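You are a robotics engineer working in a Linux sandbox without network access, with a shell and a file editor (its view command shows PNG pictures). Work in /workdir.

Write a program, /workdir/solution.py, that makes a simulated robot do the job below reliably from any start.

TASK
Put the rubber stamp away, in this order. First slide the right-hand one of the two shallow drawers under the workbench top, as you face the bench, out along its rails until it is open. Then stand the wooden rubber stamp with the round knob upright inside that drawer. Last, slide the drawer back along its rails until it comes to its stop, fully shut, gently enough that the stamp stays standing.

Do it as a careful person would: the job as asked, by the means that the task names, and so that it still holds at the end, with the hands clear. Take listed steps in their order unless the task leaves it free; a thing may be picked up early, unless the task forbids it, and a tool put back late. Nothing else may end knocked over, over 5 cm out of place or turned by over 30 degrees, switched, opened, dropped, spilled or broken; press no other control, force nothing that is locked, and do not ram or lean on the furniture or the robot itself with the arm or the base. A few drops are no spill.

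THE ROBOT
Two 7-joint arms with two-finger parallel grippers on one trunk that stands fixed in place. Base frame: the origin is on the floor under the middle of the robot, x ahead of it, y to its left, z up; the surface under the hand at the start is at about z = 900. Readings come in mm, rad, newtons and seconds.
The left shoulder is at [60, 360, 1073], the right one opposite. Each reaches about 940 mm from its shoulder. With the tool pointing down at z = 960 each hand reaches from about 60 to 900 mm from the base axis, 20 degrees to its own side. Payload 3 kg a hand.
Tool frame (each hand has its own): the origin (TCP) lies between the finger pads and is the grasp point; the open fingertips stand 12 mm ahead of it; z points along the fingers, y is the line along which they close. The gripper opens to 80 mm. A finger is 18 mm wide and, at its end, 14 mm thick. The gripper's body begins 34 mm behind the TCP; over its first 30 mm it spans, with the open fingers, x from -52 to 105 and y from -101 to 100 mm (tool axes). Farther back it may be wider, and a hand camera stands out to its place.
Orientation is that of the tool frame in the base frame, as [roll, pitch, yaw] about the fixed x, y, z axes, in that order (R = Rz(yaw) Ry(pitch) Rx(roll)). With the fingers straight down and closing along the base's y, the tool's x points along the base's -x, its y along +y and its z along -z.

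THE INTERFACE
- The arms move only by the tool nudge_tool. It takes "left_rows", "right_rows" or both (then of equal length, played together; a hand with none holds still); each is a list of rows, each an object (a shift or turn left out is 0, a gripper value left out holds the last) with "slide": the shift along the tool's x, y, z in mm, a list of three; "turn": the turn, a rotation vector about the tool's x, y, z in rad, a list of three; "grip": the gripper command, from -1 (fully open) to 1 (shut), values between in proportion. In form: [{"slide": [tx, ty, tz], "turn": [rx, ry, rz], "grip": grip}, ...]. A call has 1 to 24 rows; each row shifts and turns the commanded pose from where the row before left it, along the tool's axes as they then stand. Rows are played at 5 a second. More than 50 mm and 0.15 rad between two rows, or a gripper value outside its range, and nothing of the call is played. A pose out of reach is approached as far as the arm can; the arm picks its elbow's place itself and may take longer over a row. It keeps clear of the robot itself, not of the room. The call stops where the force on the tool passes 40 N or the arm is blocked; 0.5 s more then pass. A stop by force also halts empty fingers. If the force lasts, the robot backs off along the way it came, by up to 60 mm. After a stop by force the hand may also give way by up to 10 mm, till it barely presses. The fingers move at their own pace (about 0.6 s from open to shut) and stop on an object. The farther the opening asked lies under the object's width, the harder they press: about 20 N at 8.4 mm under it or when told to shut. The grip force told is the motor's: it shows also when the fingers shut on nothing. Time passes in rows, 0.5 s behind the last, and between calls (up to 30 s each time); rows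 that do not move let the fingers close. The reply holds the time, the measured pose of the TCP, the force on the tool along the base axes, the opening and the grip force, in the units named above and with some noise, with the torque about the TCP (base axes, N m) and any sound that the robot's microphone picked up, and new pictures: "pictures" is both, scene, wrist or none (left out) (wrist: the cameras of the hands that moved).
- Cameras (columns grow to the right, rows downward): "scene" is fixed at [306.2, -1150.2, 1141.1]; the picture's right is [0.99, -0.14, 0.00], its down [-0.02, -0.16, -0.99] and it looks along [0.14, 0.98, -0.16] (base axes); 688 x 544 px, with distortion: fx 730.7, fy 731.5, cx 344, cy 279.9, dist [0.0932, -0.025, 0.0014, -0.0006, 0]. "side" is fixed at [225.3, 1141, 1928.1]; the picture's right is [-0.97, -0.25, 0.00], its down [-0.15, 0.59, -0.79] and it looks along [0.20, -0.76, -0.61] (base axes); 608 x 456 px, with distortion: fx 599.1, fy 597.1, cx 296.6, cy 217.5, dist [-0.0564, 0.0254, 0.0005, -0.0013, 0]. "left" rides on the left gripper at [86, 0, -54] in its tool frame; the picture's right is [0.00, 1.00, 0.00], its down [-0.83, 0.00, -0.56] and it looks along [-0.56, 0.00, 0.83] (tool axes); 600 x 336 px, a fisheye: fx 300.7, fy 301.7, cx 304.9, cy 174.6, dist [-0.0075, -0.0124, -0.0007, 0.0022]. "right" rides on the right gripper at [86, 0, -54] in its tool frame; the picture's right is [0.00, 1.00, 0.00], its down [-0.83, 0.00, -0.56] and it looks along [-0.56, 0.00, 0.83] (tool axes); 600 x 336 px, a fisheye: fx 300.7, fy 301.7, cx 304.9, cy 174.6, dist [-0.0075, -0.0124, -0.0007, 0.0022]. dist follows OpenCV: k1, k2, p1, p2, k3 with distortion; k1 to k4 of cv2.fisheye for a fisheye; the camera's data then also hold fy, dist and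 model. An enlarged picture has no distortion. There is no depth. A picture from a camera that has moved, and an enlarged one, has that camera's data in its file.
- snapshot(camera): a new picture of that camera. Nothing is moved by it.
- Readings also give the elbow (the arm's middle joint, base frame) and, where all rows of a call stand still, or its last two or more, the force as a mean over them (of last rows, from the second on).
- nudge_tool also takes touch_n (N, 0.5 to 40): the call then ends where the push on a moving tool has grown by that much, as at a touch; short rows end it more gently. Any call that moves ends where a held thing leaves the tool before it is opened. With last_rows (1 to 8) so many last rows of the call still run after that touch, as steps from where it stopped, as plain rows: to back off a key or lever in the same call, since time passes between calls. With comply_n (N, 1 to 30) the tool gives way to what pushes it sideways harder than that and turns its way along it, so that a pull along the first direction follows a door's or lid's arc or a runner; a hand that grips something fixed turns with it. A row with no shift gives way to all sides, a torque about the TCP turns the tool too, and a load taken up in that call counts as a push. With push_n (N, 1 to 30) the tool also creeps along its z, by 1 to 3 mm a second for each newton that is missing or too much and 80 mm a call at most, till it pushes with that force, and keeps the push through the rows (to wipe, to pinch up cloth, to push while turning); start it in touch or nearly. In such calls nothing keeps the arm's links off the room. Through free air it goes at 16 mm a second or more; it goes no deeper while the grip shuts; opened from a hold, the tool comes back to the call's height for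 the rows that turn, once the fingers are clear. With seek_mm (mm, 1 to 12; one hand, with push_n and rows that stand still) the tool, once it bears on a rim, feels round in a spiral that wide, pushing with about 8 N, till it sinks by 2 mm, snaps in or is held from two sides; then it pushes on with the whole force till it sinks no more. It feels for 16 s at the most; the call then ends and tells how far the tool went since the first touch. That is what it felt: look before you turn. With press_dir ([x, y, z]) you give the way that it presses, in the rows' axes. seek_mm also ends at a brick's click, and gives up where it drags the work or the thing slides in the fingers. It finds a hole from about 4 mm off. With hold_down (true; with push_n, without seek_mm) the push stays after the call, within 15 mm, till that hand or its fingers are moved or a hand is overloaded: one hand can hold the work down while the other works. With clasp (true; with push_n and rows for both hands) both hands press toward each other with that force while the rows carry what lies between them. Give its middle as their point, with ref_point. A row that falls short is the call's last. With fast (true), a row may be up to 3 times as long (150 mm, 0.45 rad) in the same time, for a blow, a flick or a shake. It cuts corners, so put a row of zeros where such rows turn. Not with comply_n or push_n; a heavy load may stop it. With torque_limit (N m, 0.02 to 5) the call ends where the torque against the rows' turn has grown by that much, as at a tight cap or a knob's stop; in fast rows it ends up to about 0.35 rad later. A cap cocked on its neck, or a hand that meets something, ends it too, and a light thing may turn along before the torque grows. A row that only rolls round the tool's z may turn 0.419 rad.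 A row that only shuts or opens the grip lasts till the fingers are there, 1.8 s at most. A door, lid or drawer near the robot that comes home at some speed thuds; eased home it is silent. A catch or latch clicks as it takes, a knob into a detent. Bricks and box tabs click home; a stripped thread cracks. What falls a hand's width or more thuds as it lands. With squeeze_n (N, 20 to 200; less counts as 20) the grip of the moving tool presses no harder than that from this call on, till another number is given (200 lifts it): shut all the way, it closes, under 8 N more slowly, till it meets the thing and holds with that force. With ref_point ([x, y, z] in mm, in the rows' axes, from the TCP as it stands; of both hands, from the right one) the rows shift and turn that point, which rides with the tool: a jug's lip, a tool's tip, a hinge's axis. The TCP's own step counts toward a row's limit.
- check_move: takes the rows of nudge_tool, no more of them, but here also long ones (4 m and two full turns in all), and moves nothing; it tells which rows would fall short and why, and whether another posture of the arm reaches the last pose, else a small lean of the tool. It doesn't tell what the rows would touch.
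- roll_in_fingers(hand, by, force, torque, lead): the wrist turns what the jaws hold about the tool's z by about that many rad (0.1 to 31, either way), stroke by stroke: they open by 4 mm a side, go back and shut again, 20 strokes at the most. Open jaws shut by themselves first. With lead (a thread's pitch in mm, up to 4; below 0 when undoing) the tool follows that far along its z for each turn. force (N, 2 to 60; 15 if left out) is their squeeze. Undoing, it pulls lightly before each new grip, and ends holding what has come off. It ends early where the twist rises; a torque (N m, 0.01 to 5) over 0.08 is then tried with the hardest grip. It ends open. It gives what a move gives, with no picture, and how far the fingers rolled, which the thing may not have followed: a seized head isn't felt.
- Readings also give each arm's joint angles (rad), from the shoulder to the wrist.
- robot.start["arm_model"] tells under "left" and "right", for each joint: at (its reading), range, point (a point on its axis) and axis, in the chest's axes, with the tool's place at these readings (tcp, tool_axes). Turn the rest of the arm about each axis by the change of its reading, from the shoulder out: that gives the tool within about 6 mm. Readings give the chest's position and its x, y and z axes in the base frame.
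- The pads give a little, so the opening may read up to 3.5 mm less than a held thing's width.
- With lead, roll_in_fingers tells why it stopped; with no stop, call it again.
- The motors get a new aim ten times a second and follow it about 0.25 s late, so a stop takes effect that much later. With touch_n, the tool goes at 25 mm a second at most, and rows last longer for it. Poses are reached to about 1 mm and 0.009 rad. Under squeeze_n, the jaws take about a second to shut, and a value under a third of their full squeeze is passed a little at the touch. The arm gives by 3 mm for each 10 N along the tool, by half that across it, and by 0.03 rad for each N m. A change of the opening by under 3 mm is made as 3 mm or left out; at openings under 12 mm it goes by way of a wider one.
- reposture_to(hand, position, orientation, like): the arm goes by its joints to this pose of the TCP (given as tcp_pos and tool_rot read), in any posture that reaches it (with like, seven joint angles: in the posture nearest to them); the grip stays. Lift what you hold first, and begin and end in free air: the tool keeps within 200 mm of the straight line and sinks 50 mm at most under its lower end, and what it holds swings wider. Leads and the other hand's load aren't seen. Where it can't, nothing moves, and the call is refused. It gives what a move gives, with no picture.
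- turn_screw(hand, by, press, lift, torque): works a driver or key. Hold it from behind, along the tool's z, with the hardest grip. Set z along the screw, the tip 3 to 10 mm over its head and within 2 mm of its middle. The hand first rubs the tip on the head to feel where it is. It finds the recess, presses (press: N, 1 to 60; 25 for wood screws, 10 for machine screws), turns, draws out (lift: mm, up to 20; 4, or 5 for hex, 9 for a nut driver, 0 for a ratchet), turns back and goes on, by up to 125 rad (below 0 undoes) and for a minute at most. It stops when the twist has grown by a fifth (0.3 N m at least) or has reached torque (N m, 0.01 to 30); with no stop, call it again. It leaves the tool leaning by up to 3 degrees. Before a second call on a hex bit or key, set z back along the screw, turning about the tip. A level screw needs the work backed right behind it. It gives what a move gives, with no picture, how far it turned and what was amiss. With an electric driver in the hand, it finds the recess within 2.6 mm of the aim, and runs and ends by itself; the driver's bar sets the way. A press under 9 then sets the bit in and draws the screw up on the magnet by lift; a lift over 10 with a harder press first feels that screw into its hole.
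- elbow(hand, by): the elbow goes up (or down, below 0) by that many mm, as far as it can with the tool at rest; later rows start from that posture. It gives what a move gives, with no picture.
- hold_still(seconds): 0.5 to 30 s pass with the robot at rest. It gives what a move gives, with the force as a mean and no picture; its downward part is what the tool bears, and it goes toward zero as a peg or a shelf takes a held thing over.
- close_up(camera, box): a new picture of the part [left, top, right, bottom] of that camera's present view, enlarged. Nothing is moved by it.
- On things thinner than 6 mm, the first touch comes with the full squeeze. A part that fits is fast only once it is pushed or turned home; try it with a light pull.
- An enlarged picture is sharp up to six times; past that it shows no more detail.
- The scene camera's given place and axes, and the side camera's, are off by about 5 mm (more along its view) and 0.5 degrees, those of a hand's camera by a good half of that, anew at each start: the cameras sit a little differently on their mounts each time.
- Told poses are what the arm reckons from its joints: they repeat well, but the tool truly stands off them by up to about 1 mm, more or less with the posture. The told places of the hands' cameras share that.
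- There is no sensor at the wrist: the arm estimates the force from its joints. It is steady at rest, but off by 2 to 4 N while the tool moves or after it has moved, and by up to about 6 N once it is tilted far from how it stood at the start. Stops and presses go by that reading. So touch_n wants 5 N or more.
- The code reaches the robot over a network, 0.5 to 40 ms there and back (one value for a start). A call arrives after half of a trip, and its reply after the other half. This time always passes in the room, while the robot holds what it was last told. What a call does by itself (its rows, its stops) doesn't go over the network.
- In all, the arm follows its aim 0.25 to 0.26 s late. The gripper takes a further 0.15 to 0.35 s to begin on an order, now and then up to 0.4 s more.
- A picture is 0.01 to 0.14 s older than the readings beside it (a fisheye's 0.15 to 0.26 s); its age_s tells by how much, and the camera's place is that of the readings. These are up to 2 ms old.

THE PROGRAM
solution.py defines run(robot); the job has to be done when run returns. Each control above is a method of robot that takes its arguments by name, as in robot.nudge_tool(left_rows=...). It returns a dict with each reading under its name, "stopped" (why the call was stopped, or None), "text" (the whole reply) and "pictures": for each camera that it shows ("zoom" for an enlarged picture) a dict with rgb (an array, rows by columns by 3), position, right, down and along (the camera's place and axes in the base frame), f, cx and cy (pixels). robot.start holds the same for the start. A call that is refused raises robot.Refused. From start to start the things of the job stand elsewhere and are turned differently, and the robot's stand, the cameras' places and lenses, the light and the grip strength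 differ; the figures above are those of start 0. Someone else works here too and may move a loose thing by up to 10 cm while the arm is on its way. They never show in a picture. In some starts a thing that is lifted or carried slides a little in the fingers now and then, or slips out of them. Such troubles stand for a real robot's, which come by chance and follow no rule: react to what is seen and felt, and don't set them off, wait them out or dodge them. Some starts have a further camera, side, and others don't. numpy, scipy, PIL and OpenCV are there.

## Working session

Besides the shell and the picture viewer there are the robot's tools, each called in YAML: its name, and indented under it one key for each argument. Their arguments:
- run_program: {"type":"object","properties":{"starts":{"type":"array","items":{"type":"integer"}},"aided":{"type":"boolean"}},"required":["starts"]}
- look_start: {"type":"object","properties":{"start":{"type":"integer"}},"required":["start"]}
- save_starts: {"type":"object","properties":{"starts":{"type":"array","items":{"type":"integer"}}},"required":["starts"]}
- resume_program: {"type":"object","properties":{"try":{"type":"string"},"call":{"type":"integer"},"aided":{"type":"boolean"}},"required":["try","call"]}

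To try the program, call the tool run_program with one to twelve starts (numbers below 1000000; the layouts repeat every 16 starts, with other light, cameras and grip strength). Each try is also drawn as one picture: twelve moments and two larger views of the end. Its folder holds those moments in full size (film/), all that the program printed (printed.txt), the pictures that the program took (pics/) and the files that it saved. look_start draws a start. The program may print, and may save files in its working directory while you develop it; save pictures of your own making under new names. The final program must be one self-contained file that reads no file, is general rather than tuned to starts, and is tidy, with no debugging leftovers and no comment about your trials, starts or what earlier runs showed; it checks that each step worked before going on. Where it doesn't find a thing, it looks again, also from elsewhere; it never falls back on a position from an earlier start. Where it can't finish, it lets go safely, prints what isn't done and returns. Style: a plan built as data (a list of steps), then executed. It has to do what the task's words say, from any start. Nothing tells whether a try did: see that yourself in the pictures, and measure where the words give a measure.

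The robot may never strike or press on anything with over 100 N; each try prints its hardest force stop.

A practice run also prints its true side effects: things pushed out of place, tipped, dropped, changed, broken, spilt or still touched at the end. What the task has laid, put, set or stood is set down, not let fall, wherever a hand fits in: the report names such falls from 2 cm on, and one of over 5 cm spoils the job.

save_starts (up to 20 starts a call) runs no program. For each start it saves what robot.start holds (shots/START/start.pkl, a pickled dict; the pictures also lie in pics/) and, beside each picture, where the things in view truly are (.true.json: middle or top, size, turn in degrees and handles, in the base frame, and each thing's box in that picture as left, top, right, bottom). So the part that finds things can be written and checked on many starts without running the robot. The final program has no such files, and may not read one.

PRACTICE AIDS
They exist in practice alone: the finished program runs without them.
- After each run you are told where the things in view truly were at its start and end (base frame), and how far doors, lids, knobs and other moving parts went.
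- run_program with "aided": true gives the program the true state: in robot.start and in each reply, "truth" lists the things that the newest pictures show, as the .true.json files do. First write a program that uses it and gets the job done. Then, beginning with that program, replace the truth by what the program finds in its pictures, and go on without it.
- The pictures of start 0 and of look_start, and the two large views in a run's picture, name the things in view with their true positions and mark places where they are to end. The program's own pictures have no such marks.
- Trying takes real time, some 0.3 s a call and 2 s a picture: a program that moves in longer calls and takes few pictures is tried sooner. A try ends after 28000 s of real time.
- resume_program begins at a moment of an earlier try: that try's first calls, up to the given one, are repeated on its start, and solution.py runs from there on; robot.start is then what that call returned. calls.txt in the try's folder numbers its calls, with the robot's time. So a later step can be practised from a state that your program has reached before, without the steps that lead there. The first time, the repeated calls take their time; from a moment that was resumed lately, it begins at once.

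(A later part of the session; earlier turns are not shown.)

run_program:
  starts: [49,52,59,63,64,67,69,71]
  aided: true

```text
start 49: the program ran to its end; ended at 243 s after 340 calls; force stops 0; side effects: stamp tipped; stamp was dropped, not set down; rubber stamp was let fall 5 cm into its place; picture: runs/015_start49/film.png
truly, at the start (base frame, mm): right dispatch bench drawer middle [795.0, 91.0, 778.0], slid to 0.0 (shut 0.0, open 415.0); rubber stamp middle [703.0, 91.0, 939.0], turned -91.0 degrees; stock card middle [688.0, 300.0, 900.0], turned -85.0 degrees; stock card middle [698.0, 460.0, 900.0], turned -90.0 degrees; desk fan vanes middle [851.0, -270.0, 1165.0], turned to 0.0 degrees (shut 0.0, open 180.0); desk fan speed dial middle [823.0, -270.0, 947.0], turned to 0.0 degrees (shut 0.0, open 120.0); boxed bulb middle [728.0, 620.0, 957.0], turned -77.0 degrees; ink pad middle [790.0, 210.0, 907.0], turned -90.0 degrees; desk fan middle [893.0, -270.0, 1099.0], turned -90.0 degrees; ink pad lid middle [862.0, 210.0, 902.0], turned to 180.0 degrees (shut 0.0, open 180.0); boxed bulb middle [698.0, 730.0, 957.0], turned -90.0 degrees; sponge middle [918.0, 20.0, 916.0]; front open carton flap middle [903.0, 650.0, 1078.0], turned to 135.0 degrees (shut 0.0, open 150.0)
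truly, at the end (base frame, mm): right dispatch bench drawer middle [380.0, 91.0, 778.0], slid to 415.0 (shut 0.0, open 415.0); rubber stamp middle [752.0, 106.0, 916.0], turned -76.0 degrees; right dispatch bench drawer inside top [482.0, 91.0, 747.0], turned -90.0 degrees
truly, parts that move: right dispatch bench drawer slides from 0 (shut) to 415 (open) mm: 0 at the start, 0 to 415 on the way, 415 at the end; desk fan vanes turns from 0 (shut) to 180 (open) degrees: 0 at the start, 0 to 0 on the way, 0 at the end; desk fan speed dial turns from 0 (shut) to 120 (open) degrees: 0 at the start, 0 to 0 on the way, 0 at the end; ink pad lid turns from 0 (shut) to 180 (open) degrees: 180 at the start, 180 to 180 on the way, 180 at the end; front open carton flap turns from 0 (shut) to 150 (open) degrees: 135 at the start, 135 to 135 on the way, 135 at the end; spray bottle trigger turns from 0 (shut) to 20 (open) degrees: -0 at the start, -0 to -0 on the way, -0 at the end
Could not move the stamp: dev drop.
Could not bring the hand to the stamp: something is in the way of the hand.
Could not bring the hand to the stamp: something is in the way of the hand.
Could not bring the hand to the stamp: something is in the way of the hand.
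Could not bring the hand to the stamp: something is in the way of the hand.
Could not choose how to take the stamp: the stamp is where no hand can take it.
Could not choose how to take the stamp: the stamp is where no hand can take it.
Not done: choose how to take the stamp; bring the hand to the stamp; move the stamp; see the stamp standing in the drawer; slide the drawer in; ease the drawer home; feel that the drawer is shut; take the hands clear.

start 52: the program ran to its end; ended at 276 s after 163 calls; force stops 0; side effects: none; picture: runs/015_start52/film.png
truly, at the start (base frame, mm): right dispatch bench drawer middle [845.0, 91.0, 778.0], slid to 0.0 (shut 0.0, open 415.0); rubber stamp middle [846.0, 276.0, 939.0], turned -33.0 degrees; stock card middle [738.0, 300.0, 900.0], turned -85.0 degrees; stock card middle [748.0, 460.0, 900.0], turned -90.0 degrees; desk fan vanes middle [901.0, -270.0, 1165.0], turned to 0.0 degrees (shut 0.0, open 180.0); boxed bulb middle [778.0, 620.0, 957.0], turned -77.0 degrees
truly, at the end (base frame, mm): right dispatch bench drawer middle [845.0, 91.0, 778.0], slid to 0.0 (shut 0.0, open 415.0); rubber stamp middle [891.0, 180.0, 786.0], turned -35.0 degrees
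truly, parts that move: right dispatch bench drawer slides from 0 (shut) to 415 (open) mm: 0 at the start, 0 to 415 on the way, 0 at the end; desk fan vanes turns from 0 (shut) to 180 (open) degrees: 0 at the start, 0 to 0 on the way, 0 at the end; ink pad lid turns from 0 (shut) to 180 (open) degrees: 180 at the start, 180 to 180 on the way, 180 at the end; desk fan speed dial turns from 0 (shut) to 120 (open) degrees: 0 at the start, 0 to 0 on the way, 0 at the end; right open carton flap turns from 0 (shut) to 150 (open) degrees: 118 at the start, 118 to 118 on the way, 118 at the end; front open carton flap turns from 0 (shut) to 150 (open) degrees: 135 at the start, 135 to 135 on the way, 135 at the end
Could not move the stamp: dev drop.
Could not see the stamp standing in the drawer: it does not stand there yet.
The stamp stands in the drawer and the drawer is shut.

start 59: the program ran to its end; ended at 301 s after 191 calls; force stops 0; side effects: none; picture: runs/015_start59/film.png
truly, at the start (base frame, mm): right dispatch bench drawer middle [845.0, 41.0, 778.0], slid to 0.0 (shut 0.0, open 415.0); rubber stamp middle [795.0, -70.0, 939.0], turned -35.0 degrees; stock card middle [738.0, 250.0, 900.0], turned -85.0 degrees; desk fan vanes middle [901.0, -320.0, 1165.0], turned to 0.0 degrees (shut 0.0, open 180.0); stock card middle [748.0, 410.0, 900.0], turned -90.0 degrees; ink pad middle [841.0, 160.0, 907.0], turned -90.0 degrees; desk fan speed dial middle [873.0, -320.0, 947.0], turned to 0.0 degrees (shut 0.0, open 120.0); desk fan middle [943.0, -320.0, 1099.0], turned -90.0 degrees; ink pad lid middle [913.0, 160.0, 902.0], turned to 180.0 degrees (shut 0.0, open 180.0)
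truly, at the end (base frame, mm): right dispatch bench drawer middle [845.0, 41.0, 778.0], slid to 0.0 (shut 0.0, open 415.0); rubber stamp middle [891.0, -38.0, 786.0], turned 179.0 degrees
truly, parts that move: right dispatch bench drawer slides from 0 (shut) to 415 (open) mm: 0 at the start, 0 to 415 on the way, 0 at the end; desk fan vanes turns from 0 (shut) to 180 (open) degrees: 0 at the start, 0 to 0 on the way, 0 at the end; desk fan speed dial turns from 0 (shut) to 120 (open) degrees: 0 at the start, 0 to 0 on the way, 0 at the end; ink pad lid turns from 0 (shut) to 180 (open) degrees: 180 at the start, 180 to 180 on the way, 180 at the end; spray bottle trigger turns from 0 (shut) to 20 (open) degrees: -0 at the start, -0 to -0 on the way, -0 at the end
Could not move the stamp: dev drop.
Could not bring the hand to the stamp: the stamp is not as it seemed from farther off.
Could not bring the hand to the stamp: the stamp is not as it seemed from farther off.
Could not see the stamp standing in the drawer: it does not stand there yet.
The stamp stands in the drawer and the drawer is shut.

start 63: the program ran to its end; ended at 126 s after 82 calls; force stops 0; side effects: stamp was dropped, not set down; rubber stamp was let fall 19 cm into its place; picture: runs/015_start63/film.png
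truly, at the start (base frame, mm): right dispatch bench drawer middle [662.0, -533.0, 778.0], slid to 0.0 (shut 0.0, open 415.0); rubber stamp middle [486.0, -561.0, 939.0], turned 123.0 degrees; sponge middle [699.0, -670.0, 916.0]; ink pad middle [769.0, -472.0, 907.0], turned -135.0 degrees; desk fan vanes middle [446.0, -828.0, 1165.0], turned to 0.0 degrees (shut 0.0, open 180.0); desk fan speed dial middle [426.0, -808.0, 947.0], turned to 0.0 degrees (shut 0.0, open 120.0); stock card middle [734.0, -310.0, 900.0], turned -130.0 degrees; desk fan middle [476.0, -858.0, 1099.0], turned -135.0 degrees; ink pad lid middle [821.0, -524.0, 902.0], turned to 180.0 degrees (shut 0.0, open 180.0)
truly, at the end (base frame, mm): right dispatch bench drawer middle [496.0, -367.0, 778.0], slid to 234.9 (shut 0.0, open 415.0); rubber stamp middle [375.0, -442.0, 786.0], turned 97.0 degrees; right dispatch bench drawer inside top [568.0, -439.0, 747.0], turned -135.0 degrees; desk fan vanes middle [446.0, -828.0, 1165.0], turned to 0.0 degrees (shut 0.0, open 180.0)
truly, parts that move: right dispatch bench drawer slides from 0 (shut) to 415 (open) mm: 0 at the start, 0 to 234.9 on the way, 234.9 at the end; desk fan vanes turns from 0 (shut) to 180 (open) degrees: 0 at the start, 0 to 0 on the way, 0 at the end; desk fan speed dial turns from 0 (shut) to 120 (open) degrees: 0 at the start, 0 to 0 on the way, 0 at the end; ink pad lid turns from 0 (shut) to 180 (open) degrees: 180 at the start, 180 to 180 on the way, 180 at the end; spray bottle trigger turns from 0 (shut) to 20 (open) degrees: -0 at the start, -0 to -0 on the way, -0 at the end
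Could not move the stamp: dev drop.
Could not choose how to take the stamp: the stamp is where no hand can take it.
Could not choose how to take the stamp: the stamp is where no hand can take it.
Not done: choose how to take the stamp; bring the hand to the stamp; move the stamp; see the stamp standing in the drawer; slide the drawer in; ease the drawer home; feel that the drawer is shut; take the hands clear.

start 64: the program ran to its end; ended at 243 s after 138 calls; force stops 0; side effects: none; picture: runs/015_start64/film.png
truly, at the start (base frame, mm): right dispatch bench drawer middle [795.0, -9.0, 778.0], slid to 0.0 (shut 0.0, open 415.0); rubber stamp middle [799.0, 105.0, 939.0], turned -138.0 degrees; stock card middle [688.0, 200.0, 900.0], turned -85.0 degrees; stock card middle [698.0, 360.0, 900.0], turned -90.0 degrees; boxed bulb middle [728.0, 520.0, 957.0], turned -77.0 degrees; desk fan vanes middle [851.0, -370.0, 1165.0], turned to 0.0 degrees (shut 0.0, open 180.0); desk fan speed dial middle [823.0, -370.0, 947.0], turned to 0.0 degrees (shut 0.0, open 120.0); sponge middle [918.0, -80.0, 916.0]; desk fan middle [893.0, -370.0, 1099.0], turned -90.0 degrees; boxed bulb middle [698.0, 630.0, 957.0], turned -90.0 degrees; ink pad middle [882.0, 157.0, 907.0], turned -90.0 degrees; front open carton flap middle [903.0, 550.0, 1078.0], turned to 135.0 degrees (shut 0.0, open 150.0)
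truly, at the end (base frame, mm): right dispatch bench drawer middle [795.0, -9.0, 778.0], slid to 0.0 (shut 0.0, open 415.0); rubber stamp middle [842.0, -82.0, 786.0], turned -1.0 degrees
truly, parts that move: right dispatch bench drawer slides from 0 (shut) to 415 (open) mm: 0 at the start, 0 to 415 on the way, 0 at the end; desk fan vanes turns from 0 (shut) to 180 (open) degrees: 0 at the start, 0 to 0 on the way, 0 at the end; desk fan speed dial turns from 0 (shut) to 120 (open) degrees: 0 at the start, 0 to 0 on the way, 0 at the end; front open carton flap turns from 0 (shut) to 150 (open) degrees: 135 at the start, 135 to 135 on the way, 135 at the end; ink pad lid turns from 0 (shut) to 180 (open) degrees: 180 at the start, 180 to 180 on the way, 180 at the end; right open carton flap turns from 0 (shut) to 150 (open) degrees: 118 at the start, 118 to 118 on the way, 118 at the end; spray bottle trigger turns from 0 (shut) to 20 (open) degrees: -0 at the start, -0 to -0 on the way, -0 at the end
Could not move the stamp: dev drop.
The stamp stands in the drawer and the drawer is shut.

start 67: the program ran to its end; ended at 226 s after 135 calls; force stops 0; side effects: none; picture: runs/015_start67/film.png
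truly, at the start (base frame, mm): right dispatch bench drawer middle [845.0, 91.0, 778.0], slid to 0.0 (shut 0.0, open 415.0); rubber stamp middle [673.0, 169.0, 939.0], turned -167.0 degrees; desk fan vanes middle [901.0, -270.0, 1165.0], turned to 0.0 degrees (shut 0.0, open 180.0); desk fan speed dial middle [873.0, -270.0, 947.0], turned to 0.0 degrees (shut 0.0, open 120.0); desk fan middle [943.0, -270.0, 1099.0], turned -90.0 degrees; stock card middle [738.0, 300.0, 900.0], turned -85.0 degrees; sponge middle [968.0, 20.0, 916.0]; stock card middle [748.0, 460.0, 900.0], turned -90.0 degrees
truly, at the end (base frame, mm): right dispatch bench drawer middle [845.0, 91.0, 778.0], slid to 0.0 (shut 0.0, open 415.0); rubber stamp middle [893.0, 153.0, 786.0], turned 161.0 degrees
truly, parts that move: right dispatch bench drawer slides from 0 (shut) to 415 (open) mm: 0 at the start, 0 to 415 on the way, 0 at the end; desk fan vanes turns from 0 (shut) to 180 (open) degrees: 0 at the start, 0 to 0 on the way, 0 at the end; desk fan speed dial turns from 0 (shut) to 120 (open) degrees: 0 at the start, 0 to 0 on the way, 0 at the end; ink pad lid turns from 0 (shut) to 180 (open) degrees: 180 at the start, 180 to 180 on the way, 180 at the end
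Could not move the stamp: dev drop.
The stamp stands in the drawer and the drawer is shut.

start 69: the program ran to its end; ended at 224 s after 132 calls; force stops 0; side effects: none; picture: runs/015_start69/film.png
truly, at the start (base frame, mm): right dispatch bench drawer middle [845.0, 91.0, 778.0], slid to 0.0 (shut 0.0, open 415.0); rubber stamp middle [725.0, 88.0, 939.0], turned 86.0 degrees; stock card middle [738.0, 300.0, 900.0], turned -85.0 degrees; desk fan vanes middle [901.0, -270.0, 1165.0], turned to 0.0 degrees (shut 0.0, open 180.0); stock card middle [748.0, 460.0, 900.0], turned -90.0 degrees; desk fan speed dial middle [873.0, -270.0, 947.0], turned to 0.0 degrees (shut 0.0, open 120.0); desk fan middle [943.0, -270.0, 1099.0], turned -90.0 degrees; ink pad middle [875.0, 210.0, 907.0], turned -90.0 degrees
truly, at the end (base frame, mm): right dispatch bench drawer middle [845.0, 91.0, 778.0], slid to 0.0 (shut 0.0, open 415.0); rubber stamp middle [895.0, 83.0, 786.0], turned 75.0 degrees
truly, parts that move: right dispatch bench drawer slides from 0 (shut) to 415 (open) mm: 0 at the start, 0 to 415 on the way, 0 at the end; desk fan vanes turns from 0 (shut) to 180 (open) degrees: 0 at the start, 0 to 0 on the way, 0 at the end; desk fan speed dial turns from 0 (shut) to 120 (open) degrees: 0 at the start, 0 to 0 on the way, 0 at the end; ink pad lid turns from 0 (shut) to 180 (open) degrees: 180 at the start, 180 to 180 on the way, 180 at the end
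Could not move the stamp: dev drop.
The stamp stands in the drawer and the drawer is shut.

start 71: the program ran to its end; ended at 252 s after 143 calls; force stops 0; side effects: none; picture: runs/015_start71/film.png
truly, at the start (base frame, mm): right dispatch bench drawer middle [845.0, 91.0, 778.0], slid to 0.0 (shut 0.0, open 415.0); rubber stamp middle [698.0, -8.0, 939.0], turned -38.0 degrees; desk fan vanes middle [901.0, -270.0, 1165.0], turned to 0.0 degrees (shut 0.0, open 180.0); desk fan speed dial middle [873.0, -270.0, 947.0], turned to 0.0 degrees (shut 0.0, open 120.0); stock card middle [738.0, 300.0, 900.0], turned -85.0 degrees; desk fan middle [943.0, -270.0, 1099.0], turned -90.0 degrees; stock card middle [748.0, 460.0, 900.0], turned -90.0 degrees
truly, at the end (base frame, mm): right dispatch bench drawer middle [845.0, 91.0, 778.0], slid to 0.0 (shut 0.0, open 415.0); rubber stamp middle [892.0, 81.0, 786.0], turned 0.0 degrees
truly, parts that move: right dispatch bench drawer slides from 0 (shut) to 415 (open) mm: 0 at the start, 0 to 415 on the way, 0 at the end; desk fan vanes turns from 0 (shut) to 180 (open) degrees: 0 at the start, 0 to 0 on the way, 0 at the end; desk fan speed dial turns from 0 (shut) to 120 (open) degrees: 0 at the start, 0 to 0 on the way, 0 at the end; ink pad lid turns from 0 (shut) to 180 (open) degrees: 180 at the start, 180 to 180 on the way, 180 at the end
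Could not move the stamp: dev drop.
The stamp stands in the drawer and the drawer is shut.
```

```bash
cd /workdir && ls && cat mk.sh show.sh && wc -l p_*.py && sh show.sh runs/015_start49 runs/015_start63
```

```text
body.py
body_aided.py
brief.sh
cam.py
dev.py
kin.py
kin_core.py
lib0.py
mk.sh
old
p_dev.py
p_drop.py
p_head.py
p_job.py
p_motion.py
p_test.py
p_vision.py
pics
runs
sheet.py
shots
show.sh
solution.py
start0
sub.py
t1.py
t10.py
t11.py
t12.py
t13.py
t14.py
t15.py
t16.py
t17.py
t2.py
t3.py
t4.py
t5.py
t6.py
t7.py
t8.py
t8b.py
t9.py
tools_list.py
v
cd /workdir; cat p_head.py p_vision.py p_motion.py p_job.py "$@" > solution.py; python -c "import ast;ast.parse(open('solution.py').read())"; python -m pyflakes solution.py 2>/dev/null | head
for r in "$@"; do echo "== $r"; awk '/^pull_open/{p=1} p' $r/log.txt | grep -v "^    \. \|check:\|^let_go\|^find_stamp.*ok\|^close_in.*ok\|^choose.*ok\|^push_in.*ok\|^ease_home.*ok\|^park.*ok\|^pull_open.*ok" | awk '/^  fit/{if(l!="")n++; l=$0; next} {if(l!=""){print l " (+" n+0 ")"; l=""; n=0} print}' | cut -c1-170; done
   50 p_dev.py
   22 p_drop.py
  242 p_head.py
  408 p_job.py
  270 p_motion.py
   30 p_test.py
  240 p_vision.py
 1262 total
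== runs/015_start49
  fit 58 mid=[697.5, 90.2, 939.0] tilt=0 q=0.85 | true ([703.0, 91.0, 939.0], 0) err=[5.2, -0.7, -1.9] (+0)
  plan left grasp yaw=-0.40 lean=0.15 -> [-186.4, -0.4, 7.0] yaw=-0.64 lean=0.15 height=1007 upright=True checks=2
  fit 67 mid=[699.6, 91.6, 939.0] tilt=0 q=0.94 | true ([703.0, 91.0, 939.0], 0) err=[3.4, -0.7, -0.5] (+1)
  DROP seed 49 at [22.7, 0.7, 209.3]
move_stamp [69-75] FAILED dev drop 
  fit 80 mid=[748.1, 104.5, 915.6] tilt=91 q=0.79 | true ([752.0, 106.0, 916.0], 89) err=[3.8, -1.4, -1.0] (+0)
  plan left grasp yaw=-2.90 lean=0.00 -> [-186.4, 18.8, 12.6] yaw=-1.56 lean=-1.44 height=1007 upright=True checks=4
  fit 91 mid=[750.4, 106.8, 915.6] tilt=91 q=0.90 | true ([752.0, 106.0, 916.0], 89) err=[-1.3, -1.1, 0.4] (+1)
close_in [84-93] FAILED something is in the way of the hand 
  fit 101 mid=[747.9, 104.5, 915.6] tilt=91 q=0.86 | true ([752.0, 106.0, 916.0], 89) err=[3.9, -1.5, -1.0] (+0)
  noplan 12
  noplan 16
  noplan 0
  plan left grasp yaw=0.23 lean=0.40 -> [-186.4, 18.6, -33.8] yaw=0.01 lean=0.40 height=1007 upright=False checks=2
  fit 138 mid=[747.8, 104.9, 915.6] tilt=91 q=0.88 | true ([752.0, 106.0, 916.0], 89) err=[4.1, -0.1, -1.3] (+1)
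close_in [131-140] FAILED something is in the way of the hand 
  fit 148 mid=[748.2, 104.6, 915.6] tilt=91 q=0.84 | true ([752.0, 106.0, 916.0], 89) err=[3.7, -1.4, -0.9] (+0)
  noplan 12
  noplan 16
  noplan 0
  plan left grasp yaw=0.23 lean=0.00 -> [-186.4, 18.7, -36.3] yaw=-0.60 lean=0.00 height=1007 upright=False checks=2
  fit 185 mid=[748.4, 104.7, 915.6] tilt=91 q=0.86 | true ([752.0, 106.0, 916.0], 89) err=[3.8, -0.4, 0.4] (+1)
close_in [178-187] FAILED something is in the way of the hand 
  fit 195 mid=[748.1, 104.7, 915.6] tilt=91 q=0.84 | true ([752.0, 106.0, 916.0], 89) err=[3.8, -1.3, -1.0] (+0)
  noplan 12
  noplan 16
  noplan 0
  plan left grasp yaw=-2.91 lean=-0.40 -> [-186.4, 18.7, -33.8] yaw=-0.60 lean=-0.40 height=1007 upright=False checks=4
  fit 235 mid=[749.9, 106.8, 915.6] tilt=91 q=0.88 | true ([752.0, 106.0, 916.0], 89) err=[-1.9, -1.3, -0.4] (+1)
close_in [227-237] FAILED something is in the way of the hand 
  fit 245 mid=[747.8, 104.5, 915.6] tilt=91 q=0.85 | true ([752.0, 106.0, 916.0], 89) err=[4.1, -1.5, -1.0] (+0)
  noplan 12
  noplan 16
  noplan 0
  noplan 16
choose_move [245-289] FAILED the stamp is where no hand can take it 
  fit 294 mid=[748.1, 104.8, 915.6] tilt=91 q=0.85 | true ([752.0, 106.0, 916.0], 89) err=[3.8, -1.2, -1.0] (+0)
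  noplan 12
  noplan 16
  noplan 0
  noplan 16
choose_move [294-338] FAILED the stamp is where no hand can take it 
== runs/015_start63
  fit 50 mid=[483.8, -556.3, 939.0] tilt=0 q=0.86 | true ([486.0, -561.0, 939.0], 0) err=[4.5, 1.8, -1.7] (+0)
  plan right grasp yaw=-0.43 lean=-0.25 -> [-100.0, -141.8, 7.1] yaw=-0.79 lean=-0.25 height=1007 upright=True checks=2
  fit 59 mid=[485.1, -560.7, 939.0] tilt=0 q=0.92 | true ([486.0, -561.0, 939.0], 0) err=[0.9, -0.1, 0.2] (+1)
  DROP seed 63 at [-100.2, -141.9, 189.3]
move_stamp [61-67] FAILED dev drop 
  fit 75 mid=[371.9, -439.8, 786.0] tilt=0 q=0.81 | true ([375.0, -442.0, 786.0], 0) err=[3.8, -0.6, 0.4] (+0)
  noplan 0
  noplan 0
  noplan 0
choose_move [75-75] FAILED the stamp is where no hand can take it 
  fit 80 mid=[372.2, -440.0, 786.0] tilt=0 q=0.82 | true ([375.0, -442.0, 786.0], 0) err=[3.4, -0.5, 0.4] (+0)
  noplan 0
  noplan 0
  noplan 0
choose_move [80-80] FAILED the stamp is where no hand can take it 
```

```bash
cd /workdir && cat p_head.py p_motion.py
```

```text
"""Put the rubber stamp away in the right-hand drawer of the workbench.

The hand cameras find the bench, the handle and the stamp; touch finds the drawer's stops and its floor.
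PLAN, at the end of the file, lists the steps. Lengths are mm, angles rad, forces N; positions are in the
robot's base frame.
"""
from dataclasses import dataclass, replace
from functools import partial
from itertools import islice, product
from operator import itemgetter
from typing import Callable

import cv2
import numpy as np
from scipy.ndimage import map_coordinates
from scipy.optimize import minimize
from scipy.spatial.transform import Rotation

UP = np.array([0.0, 0.0, 1.0])
ALL_ROUND = np.arange(8) * np.pi / 4

# The robot.
SHOULDER = {"left": np.array([60.0, 360.0, 1073.0]), "right": np.array([60.0, -360.0, 1073.0])}
PARK = {"left": np.array([330.0, 420.0, 1200.0]), "right": np.array([330.0, -420.0, 1200.0])}
STAND_FRONT, STAND_HALF_WIDTH = 160.0, 490.0
WRIST_OVER_TOOL = [1.0, 0.3, -0.1, 2.2, -1.7, 0.7, -2.3]
ELBOW_UP = [0.5, 0.0, 0.2, 1.9, 0.0, 1.25, 0.7]
WRIST_ROLL_MIDDLE = {"left": -0.785, "right": 0.785}
HALF_STRETCHED, GIVE_PER_NEWTON = 490.0, 0.15

# The hand, in its tool frame.
FULL_OPENING, FINGERTIP, FINGER_HALF_WIDTH, PAD_MIDDLE = 80.0, 12.7, 9.0, 2.5
CAMERA, CAMERA_AIM = np.array([86.0, 0.0, -54.0]), 0.42
PAD_OUTLINE = np.array([[9, 9.5, 9.4], [9, -0.8, 9.3], [-7.8, 0.7, 11.4],
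                        [-8, 0.5, -5.6], [-8.4, 8.7, -5.6], [9, 9.7, -4.6]])
HAND_BOXES = [((-30, 30), (-101, 101), (-105, -36)), ((-52, 105), (-26, 26), (-85, -42)),
              ((-48, 48), (-85, 85), (-150, -105)), ((-48, 48), (-48, 48), (-275, -150))]
WRIST_BEHIND, WRIST_ASIDE, WRIST_RADIUS = 212.0, 88.0, 58.0

# The bench, measured from the middle of the shut drawer's handle bar.
TOP_Z, TOP_LENGTH, TOP_DEPTH, TOP_THICKNESS, TOP_OVERHANG = 900.0, 1880.0, 600.0, 36.0, 16.0
BAR_BELOW_TOP, BAR_FROM_END, BAR_RADIUS = 102.0, 518.0, 6.0
HALF_BOW = [(0, 8), (0, 20), (1, 32), (3, 44), (7, 54), (15, 61), (40, 56), (40, 72)]
FRONT_OUTER, FRONT_INNER, RIM_ABOVE_BAR, FLOOR_BELOW_BAR = 40.0, 58.0, 60.0, 51.0
DRAWER_HALF_WIDTH, DRAWER_INNER_HALF_WIDTH = 422.0, 390.0
AJAR, LEAST_OPEN, LONGEST_PULL = 110.0, 200.0, 480.0
DIP = 0.84

# The stamp, measured from the middle of its sole; its handle as (height, radius).
BLOCK = (31.0, 16.0, 19.0)
NECK = [(18, 8), (37.5, 6.7)]
KNOB = [(37.5, 6.7), (55, 13.3), (62.5, 15), (69, 13.6), (74, 9.5), (77, 4)]
KNOB_HEIGHT, KNOB_WIDTH = 62.0, 30.0
APPROACH = 110.0

# Colours as log(red / green) and log(green / blue); the stamp's is counted from the bench's wood.
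GREY, WOOD, STAMP_OVER_WOOD = np.array([-0.04, 0.02]), np.array([0.13, 0.26]), np.array([0.16, 0.19])


class Failed(Exception):
    """A step did not do what it should."""


def require(condition, otherwise):
    if not condition:
        raise Failed(otherwise)


# ---------------------------------------------------------------- geometry

def unit(v):
    return v / np.linalg.norm(v, axis=-1, keepdims=True)


def distance(a, b):
    return np.linalg.norm(a - b)


def wrap(angle):
    return (angle + np.pi) % (2 * np.pi) - np.pi


def heading(yaw):
    return np.array([np.cos(yaw), np.sin(yaw), 0.0])


def bearing(v):
    return np.arctan2(v[1], v[0])


def grid(*ranges):
    return np.stack(np.meshgrid(*ranges, indexing="ij"), -1).reshape(-1, len(ranges)).astype(float)


def span(reach, step):
    return np.arange(-reach, reach + step / 2, step)


def climb(score, start, steps):
    """The nearest maximum of score and its value; steps give the scale of each unknown."""
    simplex = np.vstack([np.zeros(len(steps)), np.eye(len(steps))])
    found = minimize(lambda x: -score(start + x * steps), simplex[0], method="Nelder-Mead",
                     options={"initial_simplex": simplex, "xatol": 0.05, "fatol": 1e-3})
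    return start + found.x * steps, -found.fun


@dataclass
class Pose:
    """A hand with level jaws: the fingers point down and lean toward yaw; the camera rides behind them."""
    pos: np.ndarray
    yaw: float
    lean: float = 0.0

    @property
    def rot(self):
        z = np.sin(self.lean) * heading(self.yaw) - np.cos(self.lean) * UP
        y = heading(self.yaw + np.pi / 2)
        return np.column_stack([np.cross(y, z), y, z])

    def shifted(self, by):
        return replace(self, pos=self.pos + by)

    def back(self, by):
        return self.shifted(-by * self.rot[:, 2])

    def at_height(self, z):
        return replace(self, pos=np.append(self.pos[:2], z))


def between(poses, step=np.inf, turn=0.5):
    """The way through poses, without the first, cut into pieces no longer than step and turn."""
    way = []
    for a, b in zip(poses, poses[1:]):
        count = max(distance(a.pos, b.pos) / step, abs(b.yaw - a.yaw) / turn, abs(b.lean - a.lean) / turn, 1)
        way += [Pose(a.pos + part * (b.pos - a.pos), a.yaw + part * (b.yaw - a.yaw), a.lean + part * (b.lean - a.lean))
                for part in np.linspace(0, 1, int(np.ceil(count)) + 1)[1:]]
    return way


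@dataclass
class Bench:
    """The bench's frame: from the shut handle's middle, into the bench, to the left and up."""
    bar: np.ndarray
    yaw: float
    slid: float = 0.0

    @property
    def axes(self):
        return np.column_stack([heading(self.yaw), heading(self.yaw + np.pi / 2), UP])

    @property
    def inward(self):
        return heading(self.yaw)

    @property
    def top_z(self):
        return self.bar[2] + BAR_BELOW_TOP

    @property
    def floor_z(self):
        return self.bar[2] - FLOOR_BELOW_BAR

    def at(self, inward=0.0, left=0.0, up=0.0):
        return self.place(np.array([inward, left, up]))

    def place(self, points):
        return self.bar + points @ self.axes.T

    def local(self, points):
        return (points - self.bar) @ self.axes

    def on_top(self, point):
        inward, left, _ = self.local(point)
        return (point[2] > self.top_z and -TOP_OVERHANG - 20 < inward < TOP_DEPTH - 100
                and 0 < left + BAR_FROM_END < TOP_LENGTH)

    def in_drawer(self, point):
        inward, left, _ = self.local(point)
        return (point[2] < self.top_z and FRONT_INNER < inward + self.slid < TOP_DEPTH
                and abs(left) < DRAWER_INNER_HALF_WIDTH)

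    def under(self, point):
        """The spot on the top, or else on the drawer's floor, that lies under a point."""
        return np.append(point[:2], self.top_z if self.on_top(point) else self.floor_z)

    def clearance(self, points):
        """How far the nearest of points is from the top, and from the drawer's walls and floor."""
        inward, left, up = self.local(points).T
        top = np.maximum(-TOP_OVERHANG - inward, np.abs(up - BAR_BELOW_TOP + TOP_THICKNESS / 2) - TOP_THICKNESS / 2)
        inside = np.minimum.reduce([inward + self.slid - FRONT_INNER, DRAWER_INNER_HALF_WIDTH - np.abs(left),
                                    up + FLOOR_BELOW_BAR])
        return np.minimum(top, np.maximum(inside, up - RIM_ABOVE_BAR)).min()

    def free_travel(self):
        """How far the drawer can come out before its front nears the robot's stand."""
        for slid in np.arange(0, LONGEST_PULL, 2):
            x, y, _ = self.place(grid([FRONT_OUTER - slid - 8], span(DRAWER_HALF_WIDTH, 2), [0])).T
            if ((x < STAND_FRONT) & (np.abs(y) < STAND_HALF_WIDTH)).any():
                break
        return slid


def rings(profile):
    return np.array([radius * heading(angle) + height * UP
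                     for height, radius in profile for angle in np.arange(16) * np.pi / 8])


BLOCK_CORNERS = grid([-1, 1], [-1, 1], [0, 1]) * BLOCK
STAMP_PARTS = [BLOCK_CORNERS * [0.95, 0.86, 0.76] + 3.5 * UP, rings(NECK), rings(KNOB)]
STAMP_RESTS = [Rotation.from_euler(axis, angle).as_matrix() for axis, angle in (("x", 0), ("x", 1.59), ("y", 1.92))]


@dataclass
class Stamp:
    """The stamp's pose: the middle of its knob, and its axes."""
    knob: np.ndarray
    rot: np.ndarray

    @classmethod
    def resting(cls, x, y, yaw, rest, surface):
        rot = Rotation.from_euler("z", yaw).as_matrix() @ rest
        return cls(np.array([x, y, surface - cls(np.zeros(3), rot).lowest]), rot)

    def place(self, points):
        return self.knob + (points - KNOB_HEIGHT * UP) @ self.rot.T

    def carried(self, start, end):
        """Where the stamp is after the hand that holds it has gone from start to end."""
        turn = end.rot @ start.rot.T
        return Stamp(end.pos + turn @ (self.knob - start.pos), turn @ self.rot)

    @property
    def outline(self):
        return self.place(np.vstack(STAMP_PARTS))

    @property
    def lowest(self):
        return min(self.place(BLOCK_CORNERS)[:, 2].min(), self.knob[2] - KNOB_WIDTH / 2)

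    @property
    def upright(self):
        return self.rot[2, 2] > np.cos(0.35)


# ---------------------------------------------------------------- motion

OUT_OF_REACH = "the arm cannot reach that far"


class Hand:
    """One arm with its gripper and camera. Both hands share the latest readings."""

    def __init__(self, robot, name, readings):
        self.robot, self.name, self.readings = robot, name, readings
        self.mount_error = None
        self.pose = Pose(self.pos, bearing(self.rot[:, 1]) - np.pi / 2)
        self.parked = False

    def read(self, key):
        return np.array(self.readings[f"{self.name}_{key}"], float)

    @property
    def pos(self):
        return self.read("tcp_pos")

    @property
    def rot(self):
        return Rotation.from_euler("xyz", self.read("tool_rot")).as_matrix()

    @property
    def force(self):
        return self.read("contact_force")

    def holds(self, width):
        return self.read("grasp_force") > 8 and abs(self.read("gripper_width") - width) < 0.3 * width

    def azimuth(self, point):
        return bearing(point - SHOULDER[self.name])

    def stretch(self, point):
        return np.linalg.norm((point - SHOULDER[self.name])[:2])

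    def unwound(self, yaw, point):
        """The turn of yaw that lies within the range of the wrist's roll."""
        middle = self.azimuth(point) + WRIST_ROLL_MIDDLE[self.name]
        return middle + wrap(yaw - middle)

    def rows(self, path, step, turn=0.14):
        """Rows that lead in straight lines through the (position, axes) pairs of path."""
        pos, rot, rows = self.pos, self.rot, []
        for goal, goal_rot in path:
            twist = Rotation.from_matrix(rot.T @ goal_rot).as_rotvec()
            count = int(np.ceil(max(distance(goal, pos) / step, np.linalg.norm(twist) / turn, 1)))
            for _ in range(count):
                rows.append({"slide": (rot.T @ (goal - pos) / count).tolist(), "turn": (twist / count).tolist()})
                rot = rot @ Rotation.from_rotvec(twist / count).as_matrix()
            pos = goal
        return rows

    def play(self, rows, **options):
        """Play rows; returns why they ended early, or None."""
        self.parked = False
        for first in range(0, len(rows), 24):
            reply = self.robot.nudge_tool(**{f"{self.name}_rows": rows[first:first + 24]}, **options)
            self.readings.update(reply)
            if "out of reach" in reply["text"]:
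                return OUT_OF_REACH
            if reply["stopped"]:
                return reply["stopped"].split(";")[0].split(": ", 1)[-1]
        return None

    def shift(self, by, step=10.0, **options):
        """Move the commanded pose by a vector; returns why that ended early, or None."""
        return self.play(self.rows([(self.pos + by, self.rot)], step), **options)

    def feel(self, by, touch_n=7.0):
        """Creep by a vector; True if the tool met something on the way."""
        why = self.shift(by, step=4.0, touch_n=touch_n)
        require(why != OUT_OF_REACH, why)
        return why is not None

    def follow(self, path, step=45.0, **options):
        """Go through the (position, axes) pairs of path in free air."""
        why = self.play(self.rows(path, step), **options)
        if not why and distance(self.pos, path[-1][0]) > 2.5:
            why = self.play(self.rows(path[-1:], step), **options)
        require(not why, why)

    def path(self, poses):
        return [(pose.pos, pose.rot) for pose in between([replace(self.pose, pos=self.pos), *poses])]

    def travel(self, poses, **options):
        path, self.pose = self.path(poses), poses[-1]
        self.follow(path, **options)

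    def can_follow(self, path):
        try:
            reply = self.robot.check_move(**{f"{self.name}_rows": self.rows(path, step=4000.0, turn=7.0)})
        except self.robot.Refused:
            return False
        return "fall short" not in reply["text"]

    def reposture(self, pos, rot, like):
        orientation = Rotation.from_matrix(rot).as_euler("xyz").tolist()
        self.parked = False
        self.readings.update(
            self.robot.reposture_to(hand=self.name, position=pos.tolist(), orientation=orientation, like=like))
        require(not self.readings["stopped"] and distance(self.pos, pos) < 15, f"the {self.name} arm is stuck")

    def set_jaws(self, *openings):
        self.play([*({"grip": 1 - 2 * opening / FULL_OPENING} for opening in openings), {}, {}])

    def view(self, picture):
        """A picture just taken by this hand; the first that shows the open pads well calibrates the camera."""
        taken = (picture, self.pos, self.rot, float(self.read("gripper_width")))
        if self.mount_error is None and taken[-1] > FULL_OPENING - 3:
            self.mount_error = fit_mount_error(View(*taken, np.zeros(3)))
        return View(*taken, np.zeros(3) if self.mount_error is None else self.mount_error)

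    def look(self):
        self.readings.update(self.robot.hold_still(seconds=0.6))
        return self.view(self.robot.snapshot(camera=self.name)["pictures"][self.name])


# ---------------------------------------------------------------- planning a move of the stamp

def box_surface(box):
    points = grid(*(np.linspace(low, high, int((high - low) / 12) + 2) for low, high in box))
    return points[(np.isclose(points, np.array(box)[:, 0]) | np.isclose(points, np.array(box)[:, 1])).any(1)]


HAND_POINTS = np.vstack([box_surface(box) for box in HAND_BOXES])
WRIST_POINTS = WRIST_RADIUS * unit(box_surface([(-24, 24)] * 3))


def has_room(bench, hand, poses, margin=7.0):
    """Whether the hand's body and wrist keep clear of the bench and the drawer in all these poses."""
    for pose in poses:
        rot = pose.rot
        wrist = pose.pos - WRIST_BEHIND * rot[:, 2]
        to_elbow = SHOULDER[hand.name] + 150 * UP - wrist
        wrist += WRIST_ASIDE * unit(to_elbow - rot[:, 2] * (to_elbow @ rot[:, 2]))
        if bench.clearance(np.vstack([pose.pos + HAND_POINTS @ rot.T, wrist + WRIST_POINTS])) < margin:
            return False
    return True


def clears_block(hold, stamp):
    """Whether the hand's body keeps off the stamp's block."""
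    block = (stamp.place(BLOCK * grid(span(1, 0.5), [-1, 0, 1], [0, 1])) - hold.pos) @ hold.rot
    return not any(((block > low - 3) & (block < high + 3)).all(1).any() for low, high in np.swapaxes(HAND_BOXES, 1, 2))


def grasps(hand, stamp, bench):
    """Ways to take the knob, each with its cost; a lying stamp is taken across its length."""
    azimuth = hand.azimuth(stamp.knob)
    stretch = hand.stretch(stamp.knob) + 0.5 * (bench.top_z + KNOB_HEIGHT - stamp.knob[2])
    easy_lean = np.interp(stretch, [640, 760, 870], [0, 0.35, 0.73])
    if stamp.upright:
        yaws = [*(azimuth + span(1.5, 0.5)), *(bench.yaw + ALL_ROUND)]
        leans = [easy_lean, *span(0.5, 0.25), -0.73, 0.73]
    else:
        yaws, leans = bearing(stamp.rot[:, 2]) + np.array([0, np.pi]), [-0.7, -0.55, *span(0.4, 0.2)]
    for yaw, lean in product(yaws, leans):
        above_surface = stamp.knob[2] - stamp.lowest - 2 - FINGER_HALF_WIDTH * abs(np.sin(lean))
        depth = min(above_surface / np.cos(lean) - FINGERTIP, 4.0)
        pose = Pose(stamp.knob, hand.unwound(yaw, stamp.knob), lean).back(-depth)
        off = pose.yaw - azimuth
        yield np.hypot(lean * np.cos(off) - easy_lean, lean * np.sin(off)) + 0.3 * abs(off), pose


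def presses(hand, stamp, bench):
    """Ways to bring shut fingertips just over the block or the knob of a lying stamp, each with its cost."""
    spots = stamp.place(grid([0, -20, 20], [0], [BLOCK[2] / 2]))
    spots[:, 2] = stamp.place(BLOCK_CORNERS)[:, 2].max()
    for rank, spot in enumerate([] if stamp.upright else [*spots, stamp.knob + KNOB_WIDTH / 2 * UP]):
        for yaw, lean in product(bench.yaw + ALL_ROUND, [-1.1, -0.7, -0.35, 0, 0.35, 0.65]):
            pose = Pose(spot + 4 * UP, hand.unwound(yaw, spot), lean)
            pose.pos -= pose.rot @ [FINGER_HALF_WIDTH * np.sign(lean), 0, FINGERTIP]
            yield 0.2 * rank + abs(lean) + 0.3 * abs(pose.yaw - hand.azimuth(spot)), pose


def way_in(hand, hold, bench):
    """A way to the hold, along the fingers or from straight above, that has room and is in reach; or None."""
    for near in (hold.back(APPROACH), hold.shifted(APPROACH * UP)):
        inward, left, _ = bench.local(near.pos)
        way = [replace(hold, pos=bench.at(min(inward, -120), left, 330)), near, hold]
        if has_room(bench, hand, between(way, step=20)) and hand.can_follow(hand.path(way)):
            return way
    return None


def placements(hand, stamp, grasp, bench, spots, stand):
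    """Hand poses that put the held stamp on one of the spots, stood up or as it is, the easiest first."""
    tilt = np.arctan2(stamp.rot[:, 2] @ heading(grasp.yaw), stamp.rot[2, 2])
    lean = grasp.lean + tilt - np.sign(tilt) * min(abs(tilt), 0.15) if stand else grasp.lean
    options = []
    for rank, spot in enumerate(spots):
        azimuth = hand.azimuth(spot)
        for yaw in (azimuth, *(bench.yaw + ALL_ROUND)):
            pose = Pose(spot, hand.unwound(yaw, spot), lean)
            pose = pose.at_height(2 * spot[2] - stamp.carried(grasp, pose).lowest)
            body_over_top = spot[2] > bench.bar[2] and abs(lean) > 0.8 and pose.rot[:, 2] @ bench.inward < 0.4
            outstretched = max(0, pose.rot[:, 2] @ heading(azimuth) - 0.3)
            if not body_over_top:
                options.append((0.1 * rank + 0.3 * abs(pose.yaw - azimuth) + 3 * outstretched, pose))
    return (pose for _, pose in sorted(options, key=itemgetter(0)) if has_room(bench, hand, [pose]))


def lifts(hand, stamp, grasp, bench, spots, stand):
    """For the easiest placements, the lowest way there on which the hand and the stamp have room."""
    for place in islice(placements(hand, stamp, grasp, bench, spots, stand), 8):
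        for surface, slant in product((bench.floor_z, bench.top_z), (0, 1)):
            height = surface + KNOB_HEIGHT + 45
            lifted = grasp.back(slant * (height - grasp.pos[2]) / np.cos(grasp.lean)).at_height(height)
            carry = [grasp, lifted, place.at_height(height), place]
            way = between(carry, step=25, turn=0.2)
            block = np.vstack([stamp.carried(grasp, pose).place(BLOCK_CORNERS) for pose in way])
            if (height > max(grasp.pos[2], place.pos[2]) + 30 and bench.clearance(block + 12 * UP) > 6
                    and has_room(bench, hand, way)):
                yield carry
                break


def drags(hand, stamp, press, bench, spot):
    """Ways to draw a stamp over the drawer's floor to a spot, or part of the way there."""
    for part in (1, 0.6, 0.35):
        carry = [press, press.shifted(part * (spot - stamp.knob) * [1, 1, 0])]
        if bench.in_drawer(stamp.knob) and has_room(bench, hand, between(carry, step=25)):
            yield carry


@dataclass
class Move:
    """One go at the stamp: the hand's way in, which ends at its hold, and its way from there with the stamp."""
    hand: Hand
    stamp: Stamp
    way_in: list
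    carry: list

    @property
    def hold(self):
        return self.carry[0]

    @property
    def drags(self):
        return len(self.carry) == 2

    def short_of_hold(self, gap):
        return self.hold.shifted(gap * unit(self.way_in[1].pos - self.way_in[2].pos))

    def aim_at(self, stamp):
        self.carry[:2] = [pose.shifted(stamp.knob - self.stamp.knob) for pose in self.carry[:2]]
        self.stamp = stamp


def plan_move(hands, stamp, bench, holds, carries, blocked):
    """The easiest move that has room and is in reach, by none of the holds that were found blocked; or None."""
    options = [(cost + hand.stretch(stamp.knob) / 300, hand, hold)
               for hand in hands for cost, hold in holds(hand, stamp, bench)]
    for _, hand, hold in sorted(options, key=itemgetter(0)):
        tried = any(distance(hold.pos, other.pos) < 25 and distance(hold.rot, other.rot) < 0.4 for other in blocked)
        if tried or not clears_block(hold, stamp) or not has_room(bench, hand, [hold]):
            continue
        way = None
        for carry in carries(hand, stamp, hold, bench):
            way = way or way_in(hand, hold, bench)
            if way is None:
                break
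            if hand.can_follow(hand.path(way + carry[1:])):
                return Move(hand, stamp, way, carry)
    return None
```

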